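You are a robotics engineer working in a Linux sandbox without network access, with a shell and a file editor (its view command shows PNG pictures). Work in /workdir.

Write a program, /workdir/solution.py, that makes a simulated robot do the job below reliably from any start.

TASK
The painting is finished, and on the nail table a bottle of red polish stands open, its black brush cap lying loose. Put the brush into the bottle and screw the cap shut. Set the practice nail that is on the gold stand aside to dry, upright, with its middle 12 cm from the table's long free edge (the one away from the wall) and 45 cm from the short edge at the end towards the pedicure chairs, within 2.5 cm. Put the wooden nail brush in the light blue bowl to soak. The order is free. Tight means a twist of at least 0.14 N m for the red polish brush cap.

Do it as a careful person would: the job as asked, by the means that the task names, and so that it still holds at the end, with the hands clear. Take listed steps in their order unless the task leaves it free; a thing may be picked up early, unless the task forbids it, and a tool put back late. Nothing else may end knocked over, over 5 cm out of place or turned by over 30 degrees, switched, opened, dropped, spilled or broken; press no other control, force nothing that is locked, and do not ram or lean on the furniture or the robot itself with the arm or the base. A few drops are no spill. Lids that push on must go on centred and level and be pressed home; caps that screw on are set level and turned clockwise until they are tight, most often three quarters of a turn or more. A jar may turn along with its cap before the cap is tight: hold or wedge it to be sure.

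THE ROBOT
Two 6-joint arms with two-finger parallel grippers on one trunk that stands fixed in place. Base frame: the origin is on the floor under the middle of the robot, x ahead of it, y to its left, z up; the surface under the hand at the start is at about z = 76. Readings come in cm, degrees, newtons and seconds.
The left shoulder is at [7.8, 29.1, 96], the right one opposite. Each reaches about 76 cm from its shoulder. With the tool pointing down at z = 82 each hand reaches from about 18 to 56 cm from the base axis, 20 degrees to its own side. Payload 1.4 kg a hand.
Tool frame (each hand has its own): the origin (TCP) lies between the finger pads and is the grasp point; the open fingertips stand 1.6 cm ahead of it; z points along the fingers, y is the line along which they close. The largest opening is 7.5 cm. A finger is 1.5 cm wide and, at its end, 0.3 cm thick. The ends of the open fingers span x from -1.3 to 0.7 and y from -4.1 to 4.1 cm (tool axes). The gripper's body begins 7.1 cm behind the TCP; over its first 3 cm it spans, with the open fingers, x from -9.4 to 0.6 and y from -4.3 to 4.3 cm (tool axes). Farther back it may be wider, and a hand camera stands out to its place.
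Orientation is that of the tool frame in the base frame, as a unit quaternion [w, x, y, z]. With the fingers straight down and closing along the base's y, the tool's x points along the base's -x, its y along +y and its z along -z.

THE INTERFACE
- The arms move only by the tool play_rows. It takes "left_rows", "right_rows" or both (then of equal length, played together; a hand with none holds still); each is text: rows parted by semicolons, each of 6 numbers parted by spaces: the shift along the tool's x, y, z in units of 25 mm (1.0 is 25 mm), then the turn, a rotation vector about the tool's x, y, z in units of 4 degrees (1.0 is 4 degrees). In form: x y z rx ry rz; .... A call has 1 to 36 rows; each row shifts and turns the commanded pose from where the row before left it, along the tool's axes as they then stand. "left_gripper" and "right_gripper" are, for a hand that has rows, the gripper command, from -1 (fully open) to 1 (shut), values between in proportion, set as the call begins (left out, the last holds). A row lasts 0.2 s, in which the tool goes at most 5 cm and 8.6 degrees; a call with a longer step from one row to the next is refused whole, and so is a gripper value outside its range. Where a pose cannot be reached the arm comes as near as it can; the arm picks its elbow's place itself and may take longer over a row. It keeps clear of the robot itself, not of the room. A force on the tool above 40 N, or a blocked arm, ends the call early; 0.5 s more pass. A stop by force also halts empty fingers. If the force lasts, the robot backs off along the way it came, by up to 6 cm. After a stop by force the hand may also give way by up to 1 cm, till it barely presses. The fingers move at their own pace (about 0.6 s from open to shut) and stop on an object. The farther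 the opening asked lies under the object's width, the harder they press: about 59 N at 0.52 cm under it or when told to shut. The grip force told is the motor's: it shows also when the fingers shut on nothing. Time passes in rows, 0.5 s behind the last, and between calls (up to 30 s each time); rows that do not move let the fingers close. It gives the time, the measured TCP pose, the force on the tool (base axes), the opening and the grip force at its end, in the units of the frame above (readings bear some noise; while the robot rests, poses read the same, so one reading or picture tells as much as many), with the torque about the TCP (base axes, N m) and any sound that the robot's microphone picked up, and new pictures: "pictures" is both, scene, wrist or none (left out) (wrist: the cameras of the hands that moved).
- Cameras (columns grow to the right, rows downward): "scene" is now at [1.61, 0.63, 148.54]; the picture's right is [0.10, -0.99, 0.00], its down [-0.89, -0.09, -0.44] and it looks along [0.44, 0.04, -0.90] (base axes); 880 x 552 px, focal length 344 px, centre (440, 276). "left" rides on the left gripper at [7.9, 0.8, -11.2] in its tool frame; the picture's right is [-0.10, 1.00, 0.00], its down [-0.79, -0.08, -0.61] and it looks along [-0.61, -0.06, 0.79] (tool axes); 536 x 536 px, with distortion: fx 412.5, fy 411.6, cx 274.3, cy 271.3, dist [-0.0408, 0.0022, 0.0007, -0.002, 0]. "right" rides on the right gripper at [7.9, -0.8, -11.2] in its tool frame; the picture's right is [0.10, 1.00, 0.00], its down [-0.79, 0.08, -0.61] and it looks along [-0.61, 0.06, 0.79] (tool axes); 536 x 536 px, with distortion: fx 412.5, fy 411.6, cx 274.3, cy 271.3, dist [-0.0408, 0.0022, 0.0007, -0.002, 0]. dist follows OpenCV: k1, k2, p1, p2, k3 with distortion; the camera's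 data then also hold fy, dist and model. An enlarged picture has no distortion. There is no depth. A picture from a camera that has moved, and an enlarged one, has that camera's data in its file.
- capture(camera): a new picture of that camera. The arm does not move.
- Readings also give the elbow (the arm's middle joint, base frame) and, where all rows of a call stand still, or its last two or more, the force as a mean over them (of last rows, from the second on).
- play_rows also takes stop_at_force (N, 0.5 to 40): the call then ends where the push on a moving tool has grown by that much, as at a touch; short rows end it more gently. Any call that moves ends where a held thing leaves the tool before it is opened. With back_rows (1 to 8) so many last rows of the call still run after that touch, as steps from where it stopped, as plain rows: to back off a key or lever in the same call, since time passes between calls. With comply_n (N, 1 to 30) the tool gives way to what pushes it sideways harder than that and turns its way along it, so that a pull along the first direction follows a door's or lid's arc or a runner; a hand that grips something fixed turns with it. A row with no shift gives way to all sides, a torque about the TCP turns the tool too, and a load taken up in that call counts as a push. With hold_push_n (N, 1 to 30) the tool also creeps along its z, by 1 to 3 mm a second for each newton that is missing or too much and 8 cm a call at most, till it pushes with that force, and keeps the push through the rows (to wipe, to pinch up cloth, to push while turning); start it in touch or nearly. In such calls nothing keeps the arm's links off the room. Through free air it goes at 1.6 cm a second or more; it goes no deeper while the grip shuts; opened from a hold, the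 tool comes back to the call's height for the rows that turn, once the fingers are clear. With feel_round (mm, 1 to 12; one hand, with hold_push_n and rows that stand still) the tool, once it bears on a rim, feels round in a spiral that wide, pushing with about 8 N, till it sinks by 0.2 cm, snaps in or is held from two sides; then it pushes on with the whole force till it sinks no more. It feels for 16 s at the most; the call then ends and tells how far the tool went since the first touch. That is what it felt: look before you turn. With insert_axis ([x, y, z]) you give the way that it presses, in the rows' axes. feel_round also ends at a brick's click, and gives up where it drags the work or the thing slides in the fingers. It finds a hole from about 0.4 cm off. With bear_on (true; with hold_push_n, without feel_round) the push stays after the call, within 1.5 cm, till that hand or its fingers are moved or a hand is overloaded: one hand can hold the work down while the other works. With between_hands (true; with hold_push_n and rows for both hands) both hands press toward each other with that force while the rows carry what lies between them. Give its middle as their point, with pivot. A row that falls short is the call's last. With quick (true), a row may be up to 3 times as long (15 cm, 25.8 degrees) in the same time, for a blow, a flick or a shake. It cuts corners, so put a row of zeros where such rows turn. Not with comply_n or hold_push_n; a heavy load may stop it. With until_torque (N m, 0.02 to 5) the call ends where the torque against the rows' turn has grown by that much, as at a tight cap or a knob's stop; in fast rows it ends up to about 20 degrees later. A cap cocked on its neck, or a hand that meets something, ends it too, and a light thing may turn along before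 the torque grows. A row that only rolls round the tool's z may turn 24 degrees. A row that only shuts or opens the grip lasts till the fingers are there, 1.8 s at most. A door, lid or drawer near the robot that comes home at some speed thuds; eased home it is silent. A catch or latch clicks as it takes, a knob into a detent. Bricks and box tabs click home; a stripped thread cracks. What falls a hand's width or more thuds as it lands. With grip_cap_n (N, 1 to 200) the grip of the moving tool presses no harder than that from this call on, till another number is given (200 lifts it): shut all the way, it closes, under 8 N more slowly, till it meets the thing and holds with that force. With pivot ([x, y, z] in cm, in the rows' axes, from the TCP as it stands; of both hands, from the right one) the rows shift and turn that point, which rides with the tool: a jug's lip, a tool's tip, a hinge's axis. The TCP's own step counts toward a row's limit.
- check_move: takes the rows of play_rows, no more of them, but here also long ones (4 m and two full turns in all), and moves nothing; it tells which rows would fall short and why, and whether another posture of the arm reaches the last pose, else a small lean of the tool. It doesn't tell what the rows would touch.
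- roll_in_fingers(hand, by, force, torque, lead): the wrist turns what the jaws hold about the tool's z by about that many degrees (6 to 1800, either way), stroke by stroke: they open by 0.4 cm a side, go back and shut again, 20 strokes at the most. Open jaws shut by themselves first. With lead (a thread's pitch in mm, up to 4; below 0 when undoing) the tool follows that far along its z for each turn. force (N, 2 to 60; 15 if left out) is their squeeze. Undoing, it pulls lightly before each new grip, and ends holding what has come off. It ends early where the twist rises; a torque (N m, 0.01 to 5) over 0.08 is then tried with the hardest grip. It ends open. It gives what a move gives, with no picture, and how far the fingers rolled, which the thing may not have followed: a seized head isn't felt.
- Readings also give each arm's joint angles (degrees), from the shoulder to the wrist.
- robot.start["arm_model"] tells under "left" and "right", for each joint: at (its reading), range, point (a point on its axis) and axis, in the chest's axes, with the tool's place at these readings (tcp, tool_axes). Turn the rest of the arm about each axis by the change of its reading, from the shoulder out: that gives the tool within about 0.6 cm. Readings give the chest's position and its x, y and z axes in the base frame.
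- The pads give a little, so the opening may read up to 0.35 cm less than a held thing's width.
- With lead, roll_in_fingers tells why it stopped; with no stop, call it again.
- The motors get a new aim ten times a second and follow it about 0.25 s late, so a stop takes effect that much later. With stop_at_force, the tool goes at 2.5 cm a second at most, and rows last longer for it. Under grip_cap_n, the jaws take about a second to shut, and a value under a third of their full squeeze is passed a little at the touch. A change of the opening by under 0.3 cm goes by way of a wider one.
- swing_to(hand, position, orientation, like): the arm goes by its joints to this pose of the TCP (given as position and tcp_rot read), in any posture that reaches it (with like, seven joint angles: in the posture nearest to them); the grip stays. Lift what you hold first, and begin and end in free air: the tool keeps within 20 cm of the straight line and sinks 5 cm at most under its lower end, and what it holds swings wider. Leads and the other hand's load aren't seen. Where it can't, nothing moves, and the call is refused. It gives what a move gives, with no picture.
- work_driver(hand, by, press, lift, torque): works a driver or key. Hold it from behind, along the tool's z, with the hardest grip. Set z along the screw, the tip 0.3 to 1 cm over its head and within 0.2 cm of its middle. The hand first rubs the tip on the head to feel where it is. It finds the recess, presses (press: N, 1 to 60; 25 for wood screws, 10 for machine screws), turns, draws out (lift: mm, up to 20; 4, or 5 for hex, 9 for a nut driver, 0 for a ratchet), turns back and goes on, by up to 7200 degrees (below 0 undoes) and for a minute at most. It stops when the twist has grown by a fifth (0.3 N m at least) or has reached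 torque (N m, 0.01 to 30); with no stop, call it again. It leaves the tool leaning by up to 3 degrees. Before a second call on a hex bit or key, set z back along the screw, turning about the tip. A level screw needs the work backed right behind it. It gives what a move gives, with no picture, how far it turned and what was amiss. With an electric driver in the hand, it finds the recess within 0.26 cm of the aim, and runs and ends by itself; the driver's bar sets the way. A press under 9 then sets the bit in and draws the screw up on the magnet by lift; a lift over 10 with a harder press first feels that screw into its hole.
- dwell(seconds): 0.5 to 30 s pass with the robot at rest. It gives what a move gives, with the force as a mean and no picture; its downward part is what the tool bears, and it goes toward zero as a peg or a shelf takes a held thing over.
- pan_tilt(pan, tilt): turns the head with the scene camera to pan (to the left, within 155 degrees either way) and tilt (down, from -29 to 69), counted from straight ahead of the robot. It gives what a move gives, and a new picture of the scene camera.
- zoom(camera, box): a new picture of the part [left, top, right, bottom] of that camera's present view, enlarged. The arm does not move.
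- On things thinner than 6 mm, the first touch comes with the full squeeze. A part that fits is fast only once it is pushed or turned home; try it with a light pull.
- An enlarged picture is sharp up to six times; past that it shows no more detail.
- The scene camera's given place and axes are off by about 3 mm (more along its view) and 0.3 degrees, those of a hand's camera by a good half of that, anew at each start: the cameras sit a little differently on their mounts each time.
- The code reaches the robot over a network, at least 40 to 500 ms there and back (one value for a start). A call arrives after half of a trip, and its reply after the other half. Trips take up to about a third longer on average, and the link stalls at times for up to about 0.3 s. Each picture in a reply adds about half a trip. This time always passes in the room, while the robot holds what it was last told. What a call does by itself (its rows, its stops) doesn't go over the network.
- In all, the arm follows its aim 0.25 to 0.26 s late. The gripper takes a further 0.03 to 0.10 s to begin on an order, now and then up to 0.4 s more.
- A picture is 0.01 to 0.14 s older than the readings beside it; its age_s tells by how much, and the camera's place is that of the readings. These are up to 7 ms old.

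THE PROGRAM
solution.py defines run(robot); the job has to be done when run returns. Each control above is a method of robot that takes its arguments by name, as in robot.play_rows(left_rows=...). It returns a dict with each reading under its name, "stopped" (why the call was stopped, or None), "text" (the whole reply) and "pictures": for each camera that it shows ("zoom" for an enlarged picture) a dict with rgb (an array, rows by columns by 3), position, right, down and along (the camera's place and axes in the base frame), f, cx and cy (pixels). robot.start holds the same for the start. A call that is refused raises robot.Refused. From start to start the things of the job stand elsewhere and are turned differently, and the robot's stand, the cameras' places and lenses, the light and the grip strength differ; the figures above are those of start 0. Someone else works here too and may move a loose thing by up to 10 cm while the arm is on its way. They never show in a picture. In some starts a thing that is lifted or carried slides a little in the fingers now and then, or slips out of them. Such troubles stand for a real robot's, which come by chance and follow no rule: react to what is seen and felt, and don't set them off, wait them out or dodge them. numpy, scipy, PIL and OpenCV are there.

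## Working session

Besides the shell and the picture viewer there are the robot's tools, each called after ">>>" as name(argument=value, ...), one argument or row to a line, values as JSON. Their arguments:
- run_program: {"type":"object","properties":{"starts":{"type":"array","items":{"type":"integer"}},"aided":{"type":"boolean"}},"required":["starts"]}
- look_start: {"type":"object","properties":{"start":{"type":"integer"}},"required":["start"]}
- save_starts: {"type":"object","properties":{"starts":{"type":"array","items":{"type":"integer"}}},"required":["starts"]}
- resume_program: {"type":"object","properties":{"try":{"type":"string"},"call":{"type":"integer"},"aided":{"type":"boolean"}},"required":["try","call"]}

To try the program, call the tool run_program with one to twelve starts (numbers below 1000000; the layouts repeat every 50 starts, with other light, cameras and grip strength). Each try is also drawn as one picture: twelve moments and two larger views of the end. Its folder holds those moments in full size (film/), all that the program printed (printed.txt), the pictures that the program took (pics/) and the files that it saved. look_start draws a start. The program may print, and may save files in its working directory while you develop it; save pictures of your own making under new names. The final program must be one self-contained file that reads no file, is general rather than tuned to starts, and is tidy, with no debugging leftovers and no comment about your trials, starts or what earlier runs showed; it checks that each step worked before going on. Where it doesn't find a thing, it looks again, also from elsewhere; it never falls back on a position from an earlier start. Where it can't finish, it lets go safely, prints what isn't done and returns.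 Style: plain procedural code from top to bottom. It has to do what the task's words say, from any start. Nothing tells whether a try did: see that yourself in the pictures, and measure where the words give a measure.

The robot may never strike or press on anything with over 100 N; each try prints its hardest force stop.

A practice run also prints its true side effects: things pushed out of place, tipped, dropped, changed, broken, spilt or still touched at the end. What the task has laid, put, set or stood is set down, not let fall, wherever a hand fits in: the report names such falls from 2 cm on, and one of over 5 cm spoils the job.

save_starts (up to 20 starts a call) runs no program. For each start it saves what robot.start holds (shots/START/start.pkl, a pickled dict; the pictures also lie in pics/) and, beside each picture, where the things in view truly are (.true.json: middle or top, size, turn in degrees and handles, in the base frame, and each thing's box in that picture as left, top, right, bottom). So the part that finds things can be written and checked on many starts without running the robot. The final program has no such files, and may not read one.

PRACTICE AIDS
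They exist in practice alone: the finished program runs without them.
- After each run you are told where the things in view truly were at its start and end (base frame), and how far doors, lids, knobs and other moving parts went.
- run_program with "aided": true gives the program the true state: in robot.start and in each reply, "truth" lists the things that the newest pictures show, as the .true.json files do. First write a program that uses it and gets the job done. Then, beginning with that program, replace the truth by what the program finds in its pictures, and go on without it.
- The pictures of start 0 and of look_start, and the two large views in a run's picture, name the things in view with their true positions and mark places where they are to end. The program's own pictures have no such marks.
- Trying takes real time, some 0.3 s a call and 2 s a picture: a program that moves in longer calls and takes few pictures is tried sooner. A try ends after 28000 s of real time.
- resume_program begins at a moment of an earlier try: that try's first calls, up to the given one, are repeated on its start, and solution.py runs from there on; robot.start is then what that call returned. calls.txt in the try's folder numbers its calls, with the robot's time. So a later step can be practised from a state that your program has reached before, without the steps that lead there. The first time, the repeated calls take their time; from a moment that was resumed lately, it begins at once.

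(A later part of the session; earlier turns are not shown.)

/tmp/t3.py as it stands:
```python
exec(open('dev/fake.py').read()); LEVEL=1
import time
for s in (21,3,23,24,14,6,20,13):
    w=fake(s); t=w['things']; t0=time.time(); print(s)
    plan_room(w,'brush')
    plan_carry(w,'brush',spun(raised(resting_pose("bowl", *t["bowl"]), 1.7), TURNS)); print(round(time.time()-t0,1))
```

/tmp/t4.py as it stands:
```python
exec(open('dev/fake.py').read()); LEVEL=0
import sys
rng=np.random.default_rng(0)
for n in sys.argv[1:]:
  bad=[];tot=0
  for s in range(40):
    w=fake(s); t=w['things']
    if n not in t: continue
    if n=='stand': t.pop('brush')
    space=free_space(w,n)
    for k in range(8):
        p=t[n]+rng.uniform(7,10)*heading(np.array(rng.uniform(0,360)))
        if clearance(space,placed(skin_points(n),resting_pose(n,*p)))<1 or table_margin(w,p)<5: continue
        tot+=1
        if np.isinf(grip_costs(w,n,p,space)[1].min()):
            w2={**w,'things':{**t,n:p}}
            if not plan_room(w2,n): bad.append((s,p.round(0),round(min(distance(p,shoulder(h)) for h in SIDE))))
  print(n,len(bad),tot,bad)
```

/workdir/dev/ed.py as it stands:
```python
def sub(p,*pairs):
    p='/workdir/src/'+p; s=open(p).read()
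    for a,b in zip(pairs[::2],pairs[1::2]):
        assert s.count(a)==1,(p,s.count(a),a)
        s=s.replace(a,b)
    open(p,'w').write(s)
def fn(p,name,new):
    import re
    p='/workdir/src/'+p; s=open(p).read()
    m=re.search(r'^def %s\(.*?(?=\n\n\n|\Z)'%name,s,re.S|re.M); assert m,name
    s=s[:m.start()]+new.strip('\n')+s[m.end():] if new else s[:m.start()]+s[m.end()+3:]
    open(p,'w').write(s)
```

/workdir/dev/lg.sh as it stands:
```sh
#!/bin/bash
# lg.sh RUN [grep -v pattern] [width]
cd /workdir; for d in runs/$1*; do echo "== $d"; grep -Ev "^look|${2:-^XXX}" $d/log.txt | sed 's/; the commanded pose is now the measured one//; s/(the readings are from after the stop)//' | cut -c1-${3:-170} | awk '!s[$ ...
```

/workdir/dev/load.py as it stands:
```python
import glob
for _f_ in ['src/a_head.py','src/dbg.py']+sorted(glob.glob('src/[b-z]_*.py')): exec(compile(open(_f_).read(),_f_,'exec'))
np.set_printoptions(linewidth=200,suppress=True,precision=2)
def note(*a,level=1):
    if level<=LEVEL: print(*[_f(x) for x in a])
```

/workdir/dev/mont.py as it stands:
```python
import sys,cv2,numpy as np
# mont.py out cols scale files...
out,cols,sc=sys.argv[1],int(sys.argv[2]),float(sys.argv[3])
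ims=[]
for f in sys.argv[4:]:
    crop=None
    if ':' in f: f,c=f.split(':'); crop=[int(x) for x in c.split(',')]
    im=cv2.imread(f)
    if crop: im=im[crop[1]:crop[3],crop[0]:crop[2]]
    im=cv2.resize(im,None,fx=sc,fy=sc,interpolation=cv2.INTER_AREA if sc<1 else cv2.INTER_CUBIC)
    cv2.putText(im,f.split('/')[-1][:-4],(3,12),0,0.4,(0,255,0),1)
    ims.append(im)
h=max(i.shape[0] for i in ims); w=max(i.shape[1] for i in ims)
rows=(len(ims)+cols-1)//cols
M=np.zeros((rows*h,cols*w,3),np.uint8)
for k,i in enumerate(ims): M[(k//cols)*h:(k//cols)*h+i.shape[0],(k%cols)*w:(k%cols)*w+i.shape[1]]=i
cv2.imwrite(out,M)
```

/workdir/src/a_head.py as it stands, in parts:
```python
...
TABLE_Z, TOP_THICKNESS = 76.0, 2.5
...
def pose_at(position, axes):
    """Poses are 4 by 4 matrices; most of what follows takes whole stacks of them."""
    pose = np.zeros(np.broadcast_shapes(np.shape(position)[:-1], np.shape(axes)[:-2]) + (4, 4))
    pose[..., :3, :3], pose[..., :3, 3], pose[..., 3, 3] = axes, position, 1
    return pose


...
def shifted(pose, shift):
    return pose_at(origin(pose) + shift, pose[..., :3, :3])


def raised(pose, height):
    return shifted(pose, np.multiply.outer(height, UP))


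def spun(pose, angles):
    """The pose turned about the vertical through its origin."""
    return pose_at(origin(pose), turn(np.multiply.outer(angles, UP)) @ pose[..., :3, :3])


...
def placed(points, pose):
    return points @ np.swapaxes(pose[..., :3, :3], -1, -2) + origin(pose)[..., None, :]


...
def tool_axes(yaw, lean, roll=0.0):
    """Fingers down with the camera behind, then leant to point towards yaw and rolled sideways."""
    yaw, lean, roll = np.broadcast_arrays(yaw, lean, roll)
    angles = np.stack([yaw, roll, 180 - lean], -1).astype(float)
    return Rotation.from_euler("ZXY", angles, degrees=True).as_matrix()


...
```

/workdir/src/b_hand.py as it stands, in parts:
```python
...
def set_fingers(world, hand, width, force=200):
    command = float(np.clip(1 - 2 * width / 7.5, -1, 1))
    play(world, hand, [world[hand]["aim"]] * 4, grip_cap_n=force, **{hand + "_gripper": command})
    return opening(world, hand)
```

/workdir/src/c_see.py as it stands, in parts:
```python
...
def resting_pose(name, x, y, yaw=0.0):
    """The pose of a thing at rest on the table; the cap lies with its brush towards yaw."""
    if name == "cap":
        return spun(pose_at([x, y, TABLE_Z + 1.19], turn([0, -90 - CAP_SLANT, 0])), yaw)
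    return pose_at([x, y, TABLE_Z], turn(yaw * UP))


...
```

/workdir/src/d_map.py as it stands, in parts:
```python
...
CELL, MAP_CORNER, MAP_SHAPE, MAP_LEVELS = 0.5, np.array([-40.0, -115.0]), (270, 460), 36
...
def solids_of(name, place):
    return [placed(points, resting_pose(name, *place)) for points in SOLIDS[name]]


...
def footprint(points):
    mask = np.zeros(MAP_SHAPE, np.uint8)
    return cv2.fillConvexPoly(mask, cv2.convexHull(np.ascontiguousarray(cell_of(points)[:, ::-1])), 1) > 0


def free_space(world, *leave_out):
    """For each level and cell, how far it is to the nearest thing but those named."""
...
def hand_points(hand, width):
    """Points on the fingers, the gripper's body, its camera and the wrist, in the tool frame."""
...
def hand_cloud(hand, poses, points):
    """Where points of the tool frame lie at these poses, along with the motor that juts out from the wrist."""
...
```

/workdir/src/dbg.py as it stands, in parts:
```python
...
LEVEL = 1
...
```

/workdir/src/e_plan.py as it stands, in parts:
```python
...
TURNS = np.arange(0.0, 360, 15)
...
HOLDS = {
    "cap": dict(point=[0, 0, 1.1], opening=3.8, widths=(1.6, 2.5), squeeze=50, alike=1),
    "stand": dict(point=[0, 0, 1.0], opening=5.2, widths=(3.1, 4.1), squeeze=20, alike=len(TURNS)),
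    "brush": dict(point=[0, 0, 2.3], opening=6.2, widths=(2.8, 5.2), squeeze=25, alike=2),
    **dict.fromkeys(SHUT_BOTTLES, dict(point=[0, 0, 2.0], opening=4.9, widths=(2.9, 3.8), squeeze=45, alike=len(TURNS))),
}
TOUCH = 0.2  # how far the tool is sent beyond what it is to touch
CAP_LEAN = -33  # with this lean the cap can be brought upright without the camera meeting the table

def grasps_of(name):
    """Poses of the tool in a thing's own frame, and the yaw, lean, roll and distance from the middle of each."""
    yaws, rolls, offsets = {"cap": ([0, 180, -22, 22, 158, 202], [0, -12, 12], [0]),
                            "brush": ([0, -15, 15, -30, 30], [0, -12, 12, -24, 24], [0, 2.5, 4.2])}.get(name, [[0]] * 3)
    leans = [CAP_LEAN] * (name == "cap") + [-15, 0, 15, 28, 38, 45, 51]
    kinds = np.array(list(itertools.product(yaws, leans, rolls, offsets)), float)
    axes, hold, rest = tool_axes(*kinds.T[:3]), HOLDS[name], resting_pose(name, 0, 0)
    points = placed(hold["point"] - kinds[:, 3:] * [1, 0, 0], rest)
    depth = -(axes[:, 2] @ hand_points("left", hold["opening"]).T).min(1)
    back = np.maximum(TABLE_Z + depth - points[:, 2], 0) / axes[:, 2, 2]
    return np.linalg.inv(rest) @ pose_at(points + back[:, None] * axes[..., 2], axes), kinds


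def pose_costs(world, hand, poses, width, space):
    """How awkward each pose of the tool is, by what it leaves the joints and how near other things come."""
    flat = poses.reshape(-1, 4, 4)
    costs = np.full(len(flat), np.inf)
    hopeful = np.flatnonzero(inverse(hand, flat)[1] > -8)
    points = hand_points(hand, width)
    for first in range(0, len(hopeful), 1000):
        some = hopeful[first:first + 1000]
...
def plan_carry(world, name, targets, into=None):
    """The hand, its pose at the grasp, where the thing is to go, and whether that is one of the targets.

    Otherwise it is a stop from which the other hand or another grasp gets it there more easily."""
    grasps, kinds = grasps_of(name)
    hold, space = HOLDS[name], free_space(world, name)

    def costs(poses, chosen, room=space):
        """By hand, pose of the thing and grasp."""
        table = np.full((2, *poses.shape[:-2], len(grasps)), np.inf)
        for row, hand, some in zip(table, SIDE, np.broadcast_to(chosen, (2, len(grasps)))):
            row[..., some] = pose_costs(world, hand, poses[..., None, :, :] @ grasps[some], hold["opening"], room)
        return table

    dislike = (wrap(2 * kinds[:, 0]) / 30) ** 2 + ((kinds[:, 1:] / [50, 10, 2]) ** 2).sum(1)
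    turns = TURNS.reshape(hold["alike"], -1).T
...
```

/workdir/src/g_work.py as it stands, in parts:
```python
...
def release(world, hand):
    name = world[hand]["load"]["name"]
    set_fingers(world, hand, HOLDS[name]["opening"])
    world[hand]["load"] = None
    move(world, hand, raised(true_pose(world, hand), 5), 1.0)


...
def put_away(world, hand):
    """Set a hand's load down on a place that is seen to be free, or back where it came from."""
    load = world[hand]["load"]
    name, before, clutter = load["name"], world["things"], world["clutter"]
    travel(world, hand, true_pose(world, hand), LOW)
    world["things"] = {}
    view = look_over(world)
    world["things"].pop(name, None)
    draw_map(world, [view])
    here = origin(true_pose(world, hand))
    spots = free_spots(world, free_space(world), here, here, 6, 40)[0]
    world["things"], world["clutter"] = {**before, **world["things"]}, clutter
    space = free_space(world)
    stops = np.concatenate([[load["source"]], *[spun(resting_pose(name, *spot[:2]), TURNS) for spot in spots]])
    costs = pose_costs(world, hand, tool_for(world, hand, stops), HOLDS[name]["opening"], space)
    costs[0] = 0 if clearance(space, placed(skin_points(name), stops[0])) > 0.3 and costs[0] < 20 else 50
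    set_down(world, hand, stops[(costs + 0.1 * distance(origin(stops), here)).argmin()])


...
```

>>> run_program(
  starts=[28,3,19,20,33,34,9,36],
  aided=true,
)

```text
start 28: the program ran to its end; ended at 522 s after 377 calls; force stops 0; side effects: none; picture: runs/034_start28/film.png
truly, at the start (base frame, cm): red polish middle [33.9, -6.3, 78.4], turned 85.0 degrees; practice nail on the gold stand middle [55.9, -21.6, 77.3], turned -172.0 degrees; nail table top [60.5, -12.5, 76.0], turned 0.0 degrees; nail brush middle [63.1, -3.1, 77.7], turned -10.0 degrees; soak bowl middle [40.2, -39.6, 78.8], turned -28.0 degrees; red polish brush cap middle [40.3, -15.1, 77.1], turned 0.0 degrees; practice nail on the grey stand middle [54.7, -28.5, 77.3], turned 0.0 degrees; pink polish brush cap middle [55.0, -5.0, 80.2], turned -90.0 degrees; coral polish brush cap middle [61.0, -12.0, 80.2], turned -70.0 degrees; practice nail on the black stand middle [55.9, -36.0, 77.3], turned 0.0 degrees; pink polish middle [55.0, -5.0, 78.4], turned -90.0 degrees; coral polish middle [61.0, -12.0, 78.4], turned -70.0 degrees; practice nail on the green stand middle [65.0, -25.0, 77.3], turned 0.0 degrees; practice nail on the blue stand middle [67.0, -34.0, 77.3], turned 0.0 degrees
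truly, at the end (base frame, cm): red polish middle [34.0, -6.2, 78.4], turned 78.0 degrees; practice nail on the gold stand middle [35.2, 15.1, 77.3], turned 152.0 degrees; nail table top [60.5, -12.5, 76.0], turned 0.0 degrees; nail brush middle [40.2, -39.4, 79.3], turned 59.0 degrees; soak bowl middle [40.2, -39.6, 78.8], turned -28.0 degrees
truly, parts that move: nail lamp key slides from 0 (shut) to 2 (open) mm: -0 at the start, -0 to -0 on the way, -0 at the end
Setback in setting the practice nail aside: the right arm stopped short (stopped in row 21 (right hand): the held thing left the tool).
All three jobs are done.

start 3: the program ran to its end; ended at 898 s after 566 calls; force stops 0; side effects: none; picture: runs/034_start3/film.png
truly, at the start (base frame, cm): red polish middle [64.9, 0.7, 78.4], turned -19.0 degrees; practice nail on the gold stand middle [61.5, -23.1, 77.3], turned 98.0 degrees; nail table top [70.5, -12.5, 76.0], turned 0.0 degrees; nail brush middle [68.1, 12.7, 77.7], turned -91.0 degrees; soak bowl middle [47.7, -38.1, 78.8], turned 21.0 degrees; red polish brush cap middle [50.3, -15.1, 77.1], turned 0.0 degrees; pink polish brush cap middle [65.0, -5.0, 80.2], turned -90.0 degrees; pink polish middle [65.0, -5.0, 78.4], turned -90.0 degrees
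truly, at the end (base frame, cm): red polish middle [65.7, 0.1, 78.4], turned -22.0 degrees; practice nail on the gold stand middle [44.9, 14.8, 77.3], turned 168.0 degrees; nail table top [70.5, -12.5, 76.0], turned 0.0 degrees; nail brush middle [47.8, -38.5, 79.5], turned 106.0 degrees; soak bowl middle [47.7, -38.1, 78.8], turned 21.0 degrees
truly, parts that move: nail lamp key slides from 0 (shut) to 2 (open) mm: -0 at the start, -0 to -0 on the way, -0 at the end
Setback in putting the nail brush in the bowl: the left hand does not get to its place.
Setback in putting the nail brush in the bowl: the left hand does not get to its place.
Setback in putting the nail brush in the bowl: the left hand does not get to its place.
Setback in putting the nail brush in the bowl: the left hand does not get to its place.
Setback in putting the nail brush in the bowl: the right arm stopped short (stopped in row 11 (right hand): the held thing left the tool).
All three jobs are done.

start 19: the program ran to its end; ended at 835 s after 583 calls; force stops 0; side effects: none; picture: runs/034_start19/film.png
truly, at the start (base frame, cm): red polish middle [35.2, -38.7, 78.4], turned -43.0 degrees; practice nail on the gold stand middle [29.3, -40.9, 77.3], turned -150.0 degrees; nail table top [41.0, -51.6, 76.0], turned -45.0 degrees; nail brush middle [60.7, -22.1, 77.7], turned -66.0 degrees; soak bowl middle [6.2, -51.1, 78.8], turned 43.0 degrees; practice nail on the grey stand middle [25.6, -58.8, 77.3], turned -45.0 degrees; practice nail on the black stand middle [21.2, -65.0, 77.3], turned -45.0 degrees; red polish brush cap middle [24.9, -39.1, 77.1], turned -45.0 degrees; coral polish brush cap middle [41.7, -51.6, 80.2], turned -115.0 degrees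; practice nail on the green stand middle [35.4, -63.6, 77.3], turned -45.0 degrees; practice nail on the blue stand middle [30.4, -71.4, 77.3], turned -45.0 degrees; pink polish brush cap middle [42.4, -42.4, 80.2], turned -135.0 degrees; coral polish middle [41.7, -51.6, 78.4], turned -115.0 degrees; cotton swab middle [25.8, -76.7, 76.3], turned -45.0 degrees; pink polish middle [42.4, -42.4, 78.4], turned -135.0 degrees; cotton swab middle [24.3, -78.2, 76.3], turned -41.0 degrees
truly, at the end (base frame, cm): red polish middle [35.8, -39.2, 78.4], turned -39.0 degrees; practice nail on the gold stand middle [42.5, -14.1, 77.3], turned -79.0 degrees; nail table top [41.0, -51.6, 76.0], turned -45.0 degrees; nail brush middle [6.2, -51.1, 79.4], turned 162.0 degrees; soak bowl middle [6.2, -51.1, 78.8], turned 43.0 degrees
truly, parts that move: nail lamp key slides from 0 (shut) to 2 (open) mm: -0 at the start, -0 to -0 on the way, -0 at the end; massage lotion pump slides from 0 (shut) to 13 (open) mm: -0 at the start, -0 to -0 on the way, -0 at the end
Setback in screwing the red polish shut: the stand is no longer where it was.
Setback in setting the practice nail aside: the right arm stopped short (stopped in row 25 (right hand): the held thing left the tool).
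All three jobs are done.

start 20: the program ran to its end; ended at 656 s after 438 calls; force stops 0; side effects: none; picture: runs/034_start20/film.png
truly, at the start (base frame, cm): red polish middle [40.7, -24.2, 78.4], turned -141.0 degrees; nail table top [41.0, -51.6, 76.0], turned -45.0 degrees; nail brush middle [57.5, -20.6, 77.7], turned 83.0 degrees; soak bowl middle [5.8, -50.2, 78.8], turned -149.0 degrees; pink polish brush cap middle [42.4, -42.4, 80.2], turned -135.0 degrees; pink polish middle [42.4, -42.4, 78.4], turned -135.0 degrees; red polish brush cap middle [24.9, -39.2, 77.1], turned -45.0 degrees; coral polish middle [41.7, -51.6, 78.4], turned -115.0 degrees; white buffer block middle [54.4, -58.7, 77.2], turned -20.0 degrees; nail lamp middle [70.7, -42.4, 80.8], turned -45.0 degrees; practice nail on the black stand middle [21.1, -65.0, 77.3], turned -45.0 degrees; practice nail on the blue stand middle [30.4, -71.4, 77.3], turned -45.0 degrees
truly, at the end (base frame, cm): red polish middle [41.1, -23.6, 78.4], turned -140.0 degrees; practice nail on the gold stand middle [42.3, -14.1, 77.3], turned -108.0 degrees; nail table top [41.0, -51.6, 76.0], turned -45.0 degrees; nail brush middle [5.7, -50.0, 79.4], turned -173.0 degrees; soak bowl middle [5.8, -50.2, 78.8], turned -149.0 degrees
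truly, parts that move: sanitiser spray trigger turns from 0 (shut) to 20 (open) degrees: -0 at the start, -0 to -0 on the way, -0 at the end; nail lamp key slides from 0 (shut) to 2 (open) mm: -0 at the start, -0 to -0 on the way, -0 at the end; massage lotion pump slides from 0 (shut) to 13 (open) mm: -0 at the start, -0 to -0 on the way, -0 at the end
All three jobs are done.

start 33: the program ran to its end; ended at 559 s after 411 calls; force stops 0; side effects: none; picture: runs/034_start33/film.png
truly, at the start (base frame, cm): red polish middle [35.0, -3.2, 78.4], turned 4.0 degrees; practice nail on the gold stand middle [56.4, -18.9, 77.3], turned 180.0 degrees; nail table top [65.5, -12.5, 76.0], turned 0.0 degrees; nail brush middle [64.0, 22.4, 77.7], turned 45.0 degrees; soak bowl middle [34.5, -20.7, 78.8], turned -90.0 degrees; red polish brush cap middle [45.3, -15.1, 77.1], turned 0.0 degrees; pink polish brush cap middle [60.0, -5.0, 80.2], turned -90.0 degrees; pink polish middle [60.0, -5.0, 78.4], turned -90.0 degrees; practice nail on the grey stand middle [59.7, -28.5, 77.3], turned 0.0 degrees; coral polish brush cap middle [66.0, -12.0, 80.2], turned -70.0 degrees; coral polish middle [66.0, -12.0, 78.4], turned -70.0 degrees; practice nail on the black stand middle [60.9, -36.0, 77.3], turned 0.0 degrees
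truly, at the end (base frame, cm): red polish middle [34.8, -3.5, 78.4], turned 80.0 degrees; practice nail on the gold stand middle [40.2, 15.2, 77.3], turned -104.0 degrees; nail table top [65.5, -12.5, 76.0], turned 0.0 degrees; nail brush middle [34.5, -20.9, 79.4], turned 119.0 degrees; soak bowl middle [34.5, -20.7, 78.8], turned -90.0 degrees
truly, parts that move: nail lamp key slides from 0 (shut) to 2 (open) mm: -0 at the start, -0 to -0 on the way, -0 at the end; massage lotion pump slides from 0 (shut) to 13 (open) mm: -0 at the start, -0 to -0 on the way, -0 at the end
All three jobs are done.

start 34: the program ran to its end; ended at 545 s after 429 calls; force stops 0; side effects: none; picture: runs/034_start34/film.png
truly, at the start (base frame, cm): red polish middle [40.9, 14.0, 78.4], turned 110.0 degrees; practice nail on the gold stand middle [64.8, -2.3, 77.3], turned 127.0 degrees; nail table top [72.8, 5.6, 76.0], turned 45.0 degrees; nail brush middle [45.0, 28.1, 77.7], turned 60.0 degrees; soak bowl middle [61.6, -28.2, 78.8], turned -35.0 degrees; nail lamp key middle [60.8, 32.5, 85.9], slid to -0.0 (shut 0.0, open 0.2); pink polish brush cap middle [63.6, 7.1, 80.2], turned -45.0 degrees; yellow hand towel middle [35.7, 47.3, 76.3], its own corners [[35.4, 25.8, 76.3], [55.8, 45.4, 76.3], [36.5, 66.8, 76.3], [16.1, 47.2, 76.3]], 100% lying open; pink polish middle [63.6, 7.1, 78.4], turned -45.0 degrees; nail lamp middle [63.6, 35.3, 80.8], turned 45.0 degrees
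truly, at the end (base frame, cm): red polish middle [40.7, 13.6, 78.4], turned 130.0 degrees; practice nail on the gold stand middle [35.1, 7.2, 77.3], turned 128.0 degrees; nail table top [72.8, 5.6, 76.0], turned 45.0 degrees; nail brush middle [61.7, -28.1, 79.4], turned -4.0 degrees; soak bowl middle [61.6, -28.2, 78.8], turned -35.0 degrees
truly, parts that move: nail lamp key slides from 0 (shut) to 2 (open) mm: -0 at the start, -0 to -0 on the way, -0 at the end; massage lotion pump slides from 0 (shut) to 13 (open) mm: -0 at the start, -0 to -0 on the way, -0 at the end
Setback in putting the nail brush in the bowl: the brush is no longer where it was.
All three jobs are done.

start 9: the program ran to its end; ended at 871 s after 601 calls; force stops 0; side effects: none; picture: runs/034_start9/film.png
truly, at the start (base frame, cm): red polish middle [32.6, -6.7, 78.4], turned -180.0 degrees; practice nail on the gold stand middle [61.7, -2.5, 77.3], turned -70.0 degrees; nail table top [60.5, -12.5, 76.0], turned 0.0 degrees; nail brush middle [58.8, 4.3, 77.7], turned -166.0 degrees; soak bowl middle [35.3, -24.4, 78.8], turned -131.0 degrees; red polish brush cap middle [40.3, -15.1, 77.1], turned 0.0 degrees; pink polish brush cap middle [55.0, -5.0, 80.2], turned -90.0 degrees; pink polish middle [55.0, -5.0, 78.4], turned -90.0 degrees; coral polish brush cap middle [61.0, -12.0, 80.2], turned -70.0 degrees; practice nail on the grey stand middle [54.7, -28.5, 77.3], turned 0.0 degrees; coral polish middle [61.0, -12.0, 78.4], turned -70.0 degrees; practice nail on the black stand middle [55.9, -36.0, 77.3], turned 0.0 degrees; practice nail on the green stand middle [65.0, -25.0, 77.3], turned 0.0 degrees
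truly, at the end (base frame, cm): red polish middle [33.2, -6.4, 78.4], turned -174.0 degrees; practice nail on the gold stand middle [35.1, 15.2, 77.3], turned -104.0 degrees; nail table top [60.5, -12.5, 76.0], turned 0.0 degrees; nail brush middle [35.2, -24.3, 79.4], turned -76.0 degrees; soak bowl middle [35.3, -24.4, 78.8], turned -131.0 degrees
truly, parts that move: nail lamp key slides from 0 (shut) to 2 (open) mm: -0 at the start, -0 to -0 on the way, -0 at the end
Setback in putting the nail brush in the bowl: the brush is no longer where it was.
All three jobs are done.

start 36: the program ran to its end; ended at 554 s after 416 calls; force stops 0; side effects: none; picture: runs/034_start36/film.png
truly, at the start (base frame, cm): red polish middle [43.1, 5.5, 78.4], turned 100.0 degrees; practice nail on the gold stand middle [63.9, 2.7, 77.3], turned 179.0 degrees; nail table top [65.8, 12.7, 76.0], turned 45.0 degrees; nail brush middle [36.8, 18.6, 77.7], turned 128.0 degrees; soak bowl middle [63.2, -23.5, 78.8], turned -139.0 degrees; pink polish brush cap middle [56.6, 14.1, 80.2], turned -45.0 degrees; pink polish middle [56.6, 14.1, 78.4], turned -45.0 degrees; nail lamp key middle [53.7, 39.6, 85.9], slid to -0.0 (shut 0.0, open 0.2); red polish brush cap middle [53.3, -3.4, 77.1], turned 45.0 degrees; coral polish brush cap middle [65.8, 13.4, 80.2], turned -25.0 degrees; nail lamp middle [56.6, 42.4, 80.8], turned 45.0 degrees; coral polish middle [65.8, 13.4, 78.4], turned -25.0 degrees; yellow hand towel middle [28.7, 54.4, 76.3], its own corners [[28.3, 32.9, 76.3], [48.7, 52.5, 76.3], [29.5, 73.9, 76.3], [9.1, 54.3, 76.3]], 100% lying open
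truly, at the end (base frame, cm): red polish middle [43.6, 5.8, 78.4], turned 93.0 degrees; practice nail on the gold stand middle [28.4, 13.7, 77.3], turned -149.0 degrees; nail table top [65.8, 12.7, 76.0], turned 45.0 degrees; nail brush middle [63.3, -23.1, 79.3], turned -143.0 degrees; soak bowl middle [63.2, -23.5, 78.8], turned -139.0 degrees
truly, parts that move: nail lamp key slides from 0 (shut) to 2 (open) mm: -0 at the start, -0 to -0 on the way, -0 at the end; massage lotion pump slides from 0 (shut) to 13 (open) mm: -0 at the start, -0 to -0 on the way, -0 at the end; dial turns from 0 (shut) to 355 (open) degrees: 0 at the start, 0 to 0 on the way, 0 at the end
Setback in putting the nail brush in the bowl: the brush is no longer where it was.
Setback in setting the practice nail aside: the right arm stopped short (stopped in row 5 (right hand): the held thing left the tool).
All three jobs are done.
```

```bash
cd /workdir; dev/lg.sh 034 "again|travel|bare|in hand|sight|down|^plan|^survey|grip" 130 30
```

```text
== runs/034_start19
 relay right [0. 28. 12. 0.] [40. -30. 77.19] 3.85
SETBACK 104.80 the stand is no longer where it was
 relay right [0. 0. 0. 0.] [30. -25. 77.19] 3.71
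 direct cap right [180. -33. 0. 0.] 3.65
  dab 0 [0. 0.] [-0.1 -0.04 4.08] [-0.09 -0.05 2.96] true depth -0.06 side -0.19 z 83.6 tilts 1 0
  dab 0 [0. 0.] [-0.04 -0.01 0.97] [0.71 -0.18 0.45] true depth 0.10 side 0.28 z 81.1 tilts 2 9
  dab 1 [0.05 -0.12] [-0.06 -0.16 0.65] [0.04 -0.12 -0.07] true depth 0.00 side 0.00 z 80.6 tilts 1 1
screwing 11.17 [35. -19. 76.] right 280.00 [310. 300. 290. 280. 270. 260. 250.]
 direct capped bottle right [0. 28. 0. 0.] 3.57
screwing 5.17 [34.95 -19.14 76.] right 280.00 [310. 300. 290. 280. 270. 260. 250.]
 stroke 370 [0.17 0.21 0.22 0.24 0.24 0.65] (48.0, (35.3, -18.8, 78.5, 15.0, 1), 80.3)
 direct capped bottle right [0. 28. 0. 0.] 3.48
 relay right [0. -15. -12. 0.] [40. -30. 76.] 7.46
 direct brush right [0. 15. 0. 0.] 7.46
 direct stand right [0. 0. 0. 0.] 3.22
STOP right stopped in row 25 (right hand): the held thing left the tool [] [20.8 45.4 84.8 48.2 88.8 21.8]
SETBACK 735.60 the right arm stopped short (stopped in row 25 (right hand): the held thing left the tool)
 direct stand right [0. 0. 0. 0.] 3.17
== runs/034_start20
 relay right [0. -15. 0. 0.] [30. -30. 77.19] 3.60
 direct cap right [180. -33. 0. 0.] 3.60
  dab 0 [0. 0.] [-0.15 -0.03 3.74] [-0.22 -0.04 2.71] true depth -0.17 side -0.10 z 83.3 tilts 3 2
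  dab 0 [0. 0.] [-0.08 0.02 0.54] [0.58 -0.25 0.57] true depth 0.29 side 0.29 z 81.3 tilts 1 8
  dab 3 [0.1 0.] [0.09 0.07 0.88] [0.26 0.12 -0.01] true depth 0.08 side 0.05 z 80.6 tilts 3 3
screwing 7.42 [41.27 -23.42 76.] right 290.00 [320. 310. 300. 290. 280. 270. 260.]
 stroke 360 [0.14 0.15 0.2 0.27 0.23 0.61] (-169.0, (41.5, -23.1, 78.9, -143.0, 0), 80.7)
 relay right [-15. 45. 0. 0.] [30. -40. 76.] 7.53
 direct brush right [0. 15. 0. 0.] 7.53
 direct stand right [0. 0. 0. 0.] 3.64
== runs/034_start28
 direct cap right [180. -33. 0. 0.] 4.07
  dab 0 [0. 0.] [-0.09 0.05 4.14] [-0. 0.04 2.88] true depth 0.19 side -0.12 z 83.5 tilts 1 0
  dab 0 [0. 0.] [-0.06 0.04 0.82] [0.19 0.29 0.52] true depth 0.29 side -0.13 z 81.2 tilts 1 1
  dab 7 [0.07 -0.03] [0.14 0.01 0.85] [-0.02 -0.03 -0.07] true depth 0.00 side 0.00 z 80.6 tilts 1 1
screwing 5.93 [34.1 -6.45 76.] right 280.00 [310. 300. 290. 280. 270. 260. 250.]
 stroke 375 [0.15 0.22 0.29 0.25 0.42 0.51] (90.0, (34.1, -6.2, 78.5, 77.0, 1), 80.3)
 relay right [15. 45. 0. 0.] [45. -20. 76.] 6.04
 direct brush right [0. 15. 0. 0.] 6.04
 direct stand right [0. 28. 0. 0.] 3.78
STOP right stopped in row 21 (right hand): the held thing left the tool [] [46.4 42.3 90.3 24.2 90.3 -5.]
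SETBACK 460.80 the right arm stopped short (stopped in row 21 (right hand): the held thing left the tool)
SETBACK 468.90 the stand has slipped out of the fingers
 direct stand left [0. 0. 0. 0.] 3.17
== runs/034_start3
 direct cap right [180. -33. 0. 0.] 8.27
  dab 0 [0. 0.] [-0.16 -0.1 3.69] [0.14 0.16 3.61] true depth 0.20 side 0.40 z 84.3 tilts 3 1
  dab 6 [-0.18 0.1] [0.2 0.14 4.57] [-0.13 -0.12 2.52] true depth -0.10 side 0.10 z 83.1 tilts 4 0
  dab 0 [0. 0.] [-0.02 0.07 0.52] [0.24 0.18 0.48] true depth 0.20 side 0.30 z 81.2 tilts 3 1
  dab 2 [-0.1 -0.05] [-0.05 -0.01 0.95] [-0.04 -0.14 -0.09] true depth 0.10 side -0.00 z 80.6 tilts 3 3
screwing 11.36 [44. 8. 76.] left 70.00 [100. 90. 80. 70. 60. 50. 40.]
 room pink bottle [-3.5 0. 0.] 8.12 10.84
 room pink bottle [-3.03 -1.75 0.] 7.96 7.57
 room pink bottle [-1.75 -3.03 0.] 8.73 7.54
screwing 11.37 [44. 8. 76.] left 70.00 [100. 90. 80. 70. 60. 50. 40.]
 direct capped bottle left [0. 51. 0. 0.] 6.09
screwing 5.26 [44.03 7.94 76.] left 70.00 [100. 90. 80. 70. 60. 50. 40.]
 stroke 375 [0.24 0.23 0.26 0.38 0.21 0.49] (99.0, (44.2, 7.7, 78.5, 3.0, 1), 80.3)
 direct capped bottle left [0. 51. 0. 0.] 5.98
 relay left [30. 51. 12. 0.] [50. -15. 76.] 6.04
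SETBACK 585.30 the left hand does not get to its place
 relay left [30. 51. 12. 0.] [50. -15. 76.] 6.51
SETBACK 619.90 the left hand does not get to its place
 direct stand right [0. 45. 0. 0.] 4.24
SETBACK 701.20 the left hand does not get to its place
SETBACK 734.80 the left hand does not get to its place
 relay left [15. 51. 24. 0.] [50. -15. 76.] 6.51
 direct brush right [0. 15. 0. 0.] 6.04
STOP right stopped in row 11 (right hand): the held thing left the tool [] [16.4 46.2 66.9 62.1 77.3 -65.4]
SETBACK 823.30 the right arm stopped short (stopped in row 11 (right hand): the held thing left the tool)
SETBACK 833.80 the brush has slipped out of the fingers
 direct brush right [0. 28. 0. 0.] 8.29
== runs/034_start33
 relay right [0. -15. 0. 0.] [45. -35. 77.19] 4.03
 direct cap right [180. -33. 0. 0.] 4.04
  dab 0 [0. 0.] [0.07 0.06 4.03] [0.08 -0.03 2.94] true depth -0.06 side -0.08 z 83.6 tilts 3 0
  dab 0 [0. 0.] [0.12 0.04 0.81] [0.2 0.08 0.01] true depth 0.14 side 0.03 z 80.6 tilts 2 2
screwing 10.81 [41. -1. 76.] right 300.00 [330. 320. 310. 300. 290. 280. 270.]
 direct capped bottle left [0. 0. 0. 0.] 3.19
screwing 5.53 [40.96 -1.37 76.] right 300.00 [330. 320. 310. 300. 290. 280. 270.]
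 stroke 370 [0.14 0.17 0.21 0.24 0.25 0.67] (129.0, (40.9, -0.8, 78.5, 31.0, 1), 80.3)
 direct capped bottle right [0. 0. 0. 0.] 3.19
 relay left [0. 51. 0. 0.] [45. -10. 76.] 6.51
 direct brush right [0. 15. 0. 0.] 6.55
 direct stand right [0. 38. 0. 0.] 3.81
== runs/034_start34
 relay right [0. -15. -12. 0.] [40. 0. 77.19] 3.60
 direct cap right [180. -33. 0. 0.] 3.60
  dab 0 [0. 0.] [-0.08 -0.1 4.01] [0.11 0.3 3.69] true depth 0.04 side 0.40 z 84.3 tilts 3 1
  dab 2 [0.22 -0.03] [0.24 -0.09 3.87] [0.27 -0.22 3.07] true depth -0.01 side -0.10 z 83.6 tilts 4 0
  dab 0 [0. 0.] [0.02 -0.12 0.72] [-0.04 -0.06 0.07] true depth 0.11 side 0.09 z 80.6 tilts 3 3
screwing 10.63 [41. 5. 76.] left 60.00 [90. 80. 70. 60. 50. 40. 30.]
 direct capped bottle left [0. 0. 0. 0.] 3.17
screwing 5.17 [41.24 4.74 76.] left 60.00 [90. 80. 70. 60. 50. 40. 30.]
 stroke 360 [0.1 0.12 0.2 0.23 0.32 0.43] (-13.0, (40.3, 4.1, 78.5, 120.0, 1), 80.3)
 relay left [-15. 28. 0. 0.] [50. 0. 76.] 9.70
 direct brush right [0. 28. 0. 0.] 9.71
SETBACK 467.00 the brush is no longer where it was
 direct brush right [0. 28. 0. 0.] 12.69
 direct stand right [0. 51. 0. 0.] 4.58
== runs/034_start36
 relay right [0. 0. -12. 0.] [45. -5. 77.19] 3.66
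 direct cap right [180. -33. 0. 0.] 3.75
  dab 0 [0. 0.] [0.07 0.14 4.33] [0.34 0.4 3.71] true depth 0.22 side 0.54 z 84.3 tilts 2 2
  dab 1 [-0.2 0.] [-0.2 0.11 4.07] [-0.15 0.15 2.98] true depth -0.03 side 0.20 z 83.5 tilts 2 0
  dab 0 [0. 0.] [0.02 0.09 0.95] [0.35 0.26 0.62] true depth 0.25 side 0.34 z 81.2 tilts 1 2
  dab 2 [-0.03 -0.05] [0.01 -0. 0.81] [0.05 -0.02 0.04] true depth 0.10 side 0.01 z 80.6 tilts 2 2
screwing 8.52 [43.5 5.77 76.] left 70.00 [100. 90. 80. 70. 60. 50. 40.]
 stroke 370 [0.12 0.15 0.22 0.24 0.26 0.43] (-23.0, (43.6, 5.8, 78.5, 93.0, 1), 80.3)
 relay left [0. 28. 0. 0.] [45. -5. 76.] 10.08
 direct brush right [0. 28. 0. 0.] 10.21
SETBACK 432.40 the brush is no longer where it was
 direct brush right [0. 28. 0. 0.] 10.43
 direct stand right [0. 51. 0. 0.] 5.05
STOP right stopped in row 5 (right hand): the held thing left the tool [] [28.8 66. 58.3 1.6 84.3 -5.5]
SETBACK 496.40 the right arm stopped short (stopped in row 5 (right hand): the held thing left the tool)
SETBACK 503.70 the stand has slipped out of the fingers
 direct stand right [0. 51. 0. 0.] 4.58
== runs/034_start9
 relay right [0. -15. 0. 0.] [45. -10. 77.19] 5.32
 direct cap right [180. -33. 0. 0.] 5.68
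  dab 0 [0. 0.] [0.27 0.14 4.32] [0.55 0.44 3.73] true depth 0.70 side -0.39 z 84.3 tilts 1 4
  dab 2 [-0.12 -0.15] [-0.11 -0.1 3.93] [-0.02 -0.26 3.05] true depth -0.03 side -0.14 z 83.6 tilts 1 0
  dab 0 [0. 0.] [-0.02 0.04 0.9] [0.65 0.41 0.53] true depth 0.27 side -0.07 z 81.1 tilts 2 0
  dab 44 [0.32 0.2] [0.16 0.07 0.63] [0.29 0.22 0.] true depth 0.00 side 0.00 z 80.6 tilts 1 1
screwing 10.90 [41. -4. 76.] right 300.00 [330. 320. 310. 300. 290. 280. 270.]
 direct capped bottle right [0. 0. 0. 0.] 3.17
screwing 5.51 [40.88 -3.85 76.] right 300.00 [330. 320. 310. 300. 290. 280. 270.]
 stroke 380 [0.17 0.17 0.19 0.25 0.25 0.45] (-35.0, (40.5, -3.4, 78.5, -83.0, 1), 80.3)
 relay left [-15. 38. 0. 0.] [45. -10. 76.] 7.50
 direct brush right [0. 15. 0. 0.] 7.47
SETBACK 769.10 the brush is no longer where it was
 direct brush right [0. 15. 0. 0.] 8.63
 direct stand left [0. 51. 0. 0.] 6.89
```

```bash
cd /workdir; grep -n "does not get" -B11 runs/034_start3/more.txt | head -13 | cut -c1-170; grep -n " 5[78][0-9]\.[0-9] s" runs/034_start3/calls.txt | tr '\n' ';'; ls runs/034_start3/*.pkl | tr '\n' ' '
```

```text
920-  again brush [-0.07 -0.39 -5.17] 1.07 0
921-   drive left [1. 1. -1. -1. 1. 1.] [0.16 -0.04 -0.19 -0.06 0.45 0.39] [-0.08 -0.03 -0. -0.24 -0.19 0.03] [0.25 0.83 0.09 0.14 0.06 0.05]
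922-  move left [68.41 12.66 82.3] [-0.1 0.12 -0.12]
923-   drive left [1. 1. 1. -1. 1. 1.] [0.06 1.34 0.39 1.28 0.36 -0.21] [0.01 -0.05 -0.12 -0.28 0.08 0.26] [0.26 0.82 0.15 0.16 0.19 0.17]
924-  move left [68.41 12.66 79.5] [0.9 -0.16 2.08]
925-   drive left [1. 1. 1. 1. 1. -1.] [0.06 1.04 0.49 1.98 0.36 -0.11] [0.05 0.37 0.12 0.14 0.29 0.13] [0.26 1.03 0.26 0.06 0.3 0.1]
926-  move left [68.41 12.66 79.5] [1.11 -0.18 2.02]
927-   drive left [1. 1. 1. 1. 1. -1.] [-0.04 0.64 0.99 2.28 0.26 -0.41] [0.09 0.79 0.41 0.56 0.51 0.07] [0.26 1.1 0.41 0.27 0.41 0.14]
928-  move left [68.41 12.66 79.5] [1.19 -0.38 1.92]
929-   drive left [0.61 1. 1. 1. 1. -1.] [-0.04 0.64 0.69 2.68 0.26 -0.31] [0.06 1.17 0.83 0.98 0.66 -0.18] [0.25 1.1 0.62 0.48 0.48 0.26]
930-  move left [68.41 12.66 79.5] [1.24 -0.36 1.91]
931:SETBACK 585.30 the left hand does not get to its place
--
364:364 572.8 s play_rows;365:365 575.1 s play_rows;366:366 575.4 s capture;367:367 576.0 s capture;368:368 578.1 s play_rows;369:369 578.4 s capture;370:370 579.0 s capture;371:371 580.2 s play_rows;372:372 581.5 s play_rows;373:373 582.7 s play_rows;374:374 584.1 s play_rows;375:375 585.3 s play_rows;runs/034_start3/cap104.pkl runs/034_start3/cap94.pkl runs/034_start3/sight104.pkl runs/034_start3/sight155.pkl runs/034_start3/sight322.pkl runs/034_start3/world073.pkl runs/034_start3/world187.pkl runs/034_start3/world238.pkl runs/034_start3/world286.pkl runs/034_start3/world509.pkl runs/034_start3/world559.pkl runs/034_start3/world593.pkl runs/034_start3/world628.pkl runs/034_start3/world677.pkl runs/034_start3/world709.pkl runs/034_start3/world744.pkl runs/034_start3/world793.pkl runs/034_start3/world842.pkl runs/034_start3/world893.pkl 
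```

```bash
cd /workdir; ls runs/034_start3/pics | tail -12 | tr '\n' ' '; cat > /tmp/t6.py <<'E'
exec(open('dev/load.py').read()); LEVEL=1
from PIL import Image
w=pickle.load(open('runs/034_start3/world559.pkl','rb')); t=w['things']; print(t)
hand,src,g,tg,f=plan_carry(w,'brush',spun(raised(resting_pose("bowl", *t["bowl"]), 1.7), TURNS))
h=w['clutter']; im=cv2.applyColorMap((h/11*255).astype(np.uint8),cv2.COLORMAP_JET)[...,::-1].copy(); im[h==0]=255
for n,p in t.items():
    for s in solids_of(n,p): im[footprint(s)]=0
im=cv2.resize(im,None,fx=6,fy=6,interpolation=cv2.INTER_NEAREST)
for p in hand_cloud(hand,(src@g)[None],hand_points(hand,6.2))[0]:
    c=((p[:2]-MAP_CORNER)/CELL*6+3).astype(int); col=cv2.applyColorMap(np.uint8([[np.clip((p[2]-76)/11,0,1)*255]]),cv2.COLORMAP_JET)[0,0,::-1]
    cv2.circle(im,(c[1],c[0]),3,(128,128,128),-1);cv2.circle(im,(c[1],c[0]),2,col.tolist(),-1)
Image.fromarray(im[160*6:250*6,210*6:320*6][::-1,::-1]).save('/tmp/a.png')
E
python3 /tmp/t6.py; python3 dev/mont.py /tmp/b.png 2 1 /tmp/a.png runs/034_start3/pics/004_scene.png:250,30,600,330
```

```text
599_zoom.json 599_zoom.png 600_zoom.json 600_zoom.png 601_zoom.json 601_zoom.png 602_zoom.json 602_zoom.png 603_zoom.json 603_zoom.png 604_zoom.json 604_zoom.png {'capped bottle': array([ 65.79,   0.3 , -35.98]), 'cap': array([  68.89,    0.44, -182.28]), 'stand': array([ 61.68, -23.01, -10.36]), 'brush': array([68.48, 13.05, 91.17]), 'bowl': array([ 47.55, -37.9 ,  -0.45]), 'pink bottle': array([63.4 , -7.07,  3.77]), 'coral bottle': array([ 70.89, -11.82,  -0.28])}
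plan brush inf 19.37 [10. inf] [inf 4.37]
 relay left [30. 51. 12. 0.] [50. -15. 76.] 6.04[ WARN:0@0.017] global loadsave.cpp:275 findDecoder imread_('runs/034_start3/pics/004_scene.png'): can't open/read file: check file path/integrity
Traceback (most recent call last):
  File "/workdir/dev/mont.py", line 9, in <module>
    if crop: im=im[crop[1]:crop[3],crop[0]:crop[2]]
                ~~^^^^^^^^^^^^^^^^^^^^^^^^^^^^^^^^^
TypeError: 'NoneType' object is not subscriptable
```

View /tmp/b.png

```text
The path /tmp/b.png does not exist. Please provide a valid path.
```

```bash
cd /workdir; f=$(ls runs/034_start3/pics/*scene.png | sed -n 2p); echo $f; python3 dev/mont.py /tmp/c.png 1 2 $f:280,100,540,330; python3 dev/mont.py /tmp/b.png 2 1 /tmp/a.png /tmp/c.png
```

```text
runs/034_start3/pics/005_scene.png
```

View /tmp/b.png

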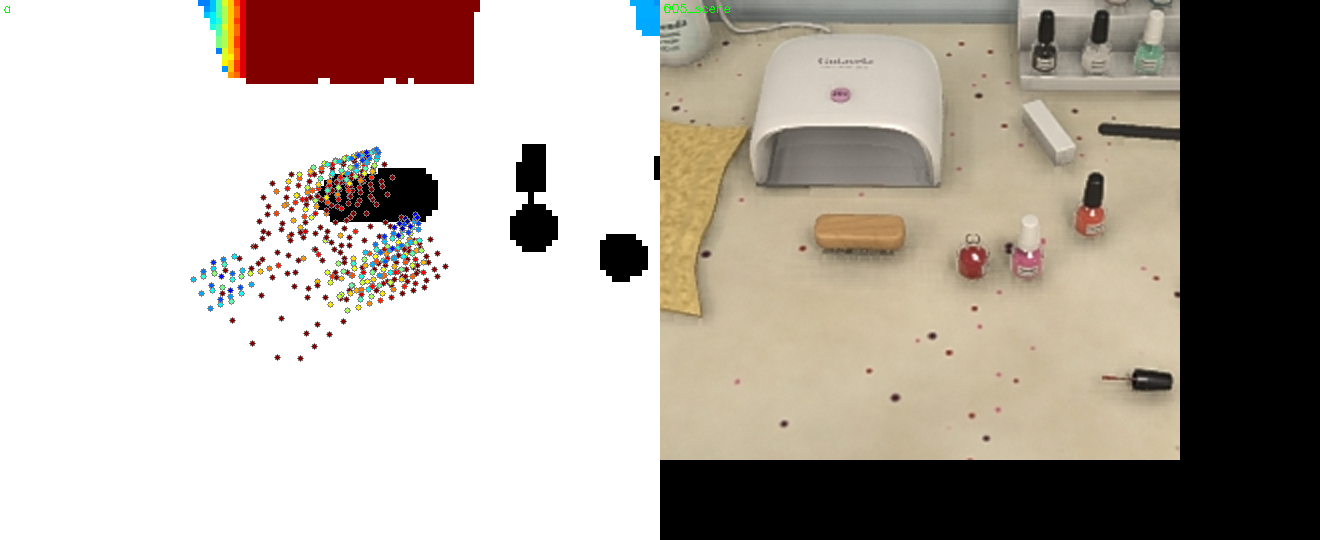

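```bash
cd /workdir; python3 - <<'E'
exec(open('/workdir/dev/ed.py').read())
fn('e_plan.py','grasps_of','''
def grasps_of(name):
    """Poses of the tool in a thing's own frame, and the yaw, lean, roll and distance from the middle of each."""
    hold, rest = HOLDS[name], resting_pose(name, 0, 0)
    leans = [CAP_LEAN] * (name == "cap") + [-15, 0, 15, 28, 38, 45, 51]
    yaws, rolls, offsets = SKEWS.get(name, [[0]] * 3)
    kinds = np.array(list(itertools.product(yaws, leans, rolls, offsets)), float)
    poses = pose_at(placed(hold["point"] - kinds[:, 3:] * [1, 0, 0], rest), tool_axes(*kinds.T[:3]))
    points = hand_points("left", hold["opening"])
    sunk = np.maximum(TABLE_Z - placed(points, poses)[..., 2].min(1), 0)
    poses = shifted(poses, (sunk / poses[:, 2, 2])[:, None] * poses[:, :3, 2])
    if name == "brush":  # a skewed hand has to come down with a finger on either side of it
        x, y, z = np.moveaxis(placed(points, poses), -1, 0)
        beside = (abs(x) < 5) & (z < TABLE_Z + 3.4)
        across = np.sign(points[:, 1])
        left, right = [np.where(beside & (across == side), side * y, 4).min(1) for side in (1, -1)]
        fits = left + right > 4.7
        poses, kinds = shifted(poses, np.outer(right - left, [0, 0.5, 0]))[fits], kinds[fits]
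    return np.linalg.inv(rest) @ poses, kinds
''')
sub('e_plan.py','TOUCH = 0.2 ','''# Yaws, rolls and distances from the middle, for a long thing that lies awkwardly.
SKEWS = {"cap": ([0, 180, -22, 22, 158, 202], [0, -12, 12], [0]),
         "brush": ([0, -15, 15, -30, 30], [0, -12, 12, -24, 24], [0, 2.5, 4.2])}
LEAVING = 5.4  # the fingers open no wider than this to let go
TOUCH = 0.2 ''','opening=6.2','opening=7.0',
'@ grasps[some], hold["opening"], room)','@ grasps[some], width, room)',
'''    hold, space = HOLDS[name], free_space(world, name)
''','''    hold, space = HOLDS[name], free_space(world, name)
    width = min(hold["opening"], LEAVING)
''')
sub('g_work.py','''    set_fingers(world, hand, HOLDS[name]["opening"])
    world[hand]["load"] = None''','''    set_fingers(world, hand, min(HOLDS[name]["opening"], LEAVING))
    world[hand]["load"] = None''','stops), HOLDS[name]["opening"], space)','stops), LEAVING, space)')
E
cat > /tmp/t7.py <<'E'
exec(open('dev/load.py').read())
g,k=grasps_of('brush'); print(len(k))
for y in (0,15,30):
  for r in (-24,-12,0,12,24):
    m=(k[:,0]==y)&(k[:,2]==r)
    print(y,r,[int(v) for v in k[m&(k[:,3]==0),1]],[int(v) for v in k[m&(k[:,3]>4),1]],g[m][:,1,3].round(1)[::6])
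E
python3 /tmp/t7.py; python3 /tmp/t3.py | grep -E "relay|direct"; python3 /tmp/t4.py brush
```

```text
481
0 -24 [-15, 0, 15, 28, 38, 45, 51] [-15, 0, 15, 28, 38, 45, 51] [0.6 0.6 0.7 0.6]
0 -12 [-15, 0, 15, 28, 38, 45, 51] [-15, 0, 15, 28, 38, 45, 51] [0.2 0.2 0.2 0.1]
0 0 [-15, 0, 15, 28, 38, 45, 51] [-15, 0, 15, 28, 38, 45, 51] [0. 0. 0. 0.]
0 12 [-15, 0, 15, 28, 38, 45, 51] [-15, 0, 15, 28, 38, 45, 51] [-0.2 -0.2 -0.2 -0.1]
0 24 [-15, 0, 15, 28, 38, 45, 51] [-15, 0, 15, 28, 38, 45, 51] [-0.6 -0.6 -0.7 -0.6]
15 -24 [-15, 0, 15, 28, 38, 45, 51] [-15, 0, 15, 28, 38, 45, 51] [0.7 0.5 0.6 0.4]
15 -12 [-15, 0, 15, 28, 38, 45, 51] [-15, 0, 15, 28, 38, 45, 51] [ 0.1  0.1 -0.1  0. ]
15 0 [-15, 0, 15, 28, 38, 45, 51] [-15, 0, 15, 28, 38, 45, 51] [-0.3 -0.1 -0.   0.1]
15 12 [-15, 0, 15, 28, 38, 45, 51] [-15, 0, 15, 28, 38, 45, 51] [-0.3 -0.2 -0.3 -0. ]
15 24 [-15, 0, 15, 28, 38, 45, 51] [-15, 0, 15, 28, 38, 45, 51] [-0.5 -0.7 -0.8 -0.8]
30 -24 [-15, 0, 15, 28, 38, 45, 51] [-15, 0, 15, 28, 38, 45, 51] [0.8 0.3 0.4 0.5]
30 -12 [15] [-15, 0, 15, 28, 38, 45, 51] [-0.6 -0.6 -0.8]
30 0 [0] [-15, 0, 15, 28, 38, 45, 51] [-1.3 -0.3 -0.3]
30 12 [15, 28, 38, 45] [-15, 0, 15, 28, 38, 45, 51] [-1.5 -0.3 -0.4]
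30 24 [0, 15, 28, 38, 45, 51] [-15, 0, 15, 28, 38, 45, 51] [-1.6 -1.3 -1.5 -1.5]
 relay left [15. 51. 24. 2.5] [50. 0. 76.] 6.32
 relay left [15. 45. 24. 0.] [45. -5. 76.] 5.64
 relay left [0. 0. 12. 0.] [45. 5. 76.] 6.19
 relay left [15. 45. 12. 0.] [45. 0. 76.] 5.78
 relay left [-15. 38. -12. 0.] [40. 5. 76.] 5.69
 relay left [-15. 51. 0. 0.] [40. 0. 76.] 5.76
 direct brush right [-15. 28. 0. 0.] 7.74
 direct brush left [0. 45. 0. 0.] 10.71
brush 4 275 [(3, array([ 77.,  16., -91.]), 72), (3, array([ 75.,  15., -91.]), 71), (21, array([ 75.,   6., -97.]), 73), (21, array([ 75.,   2., -97.]), 75)]
```

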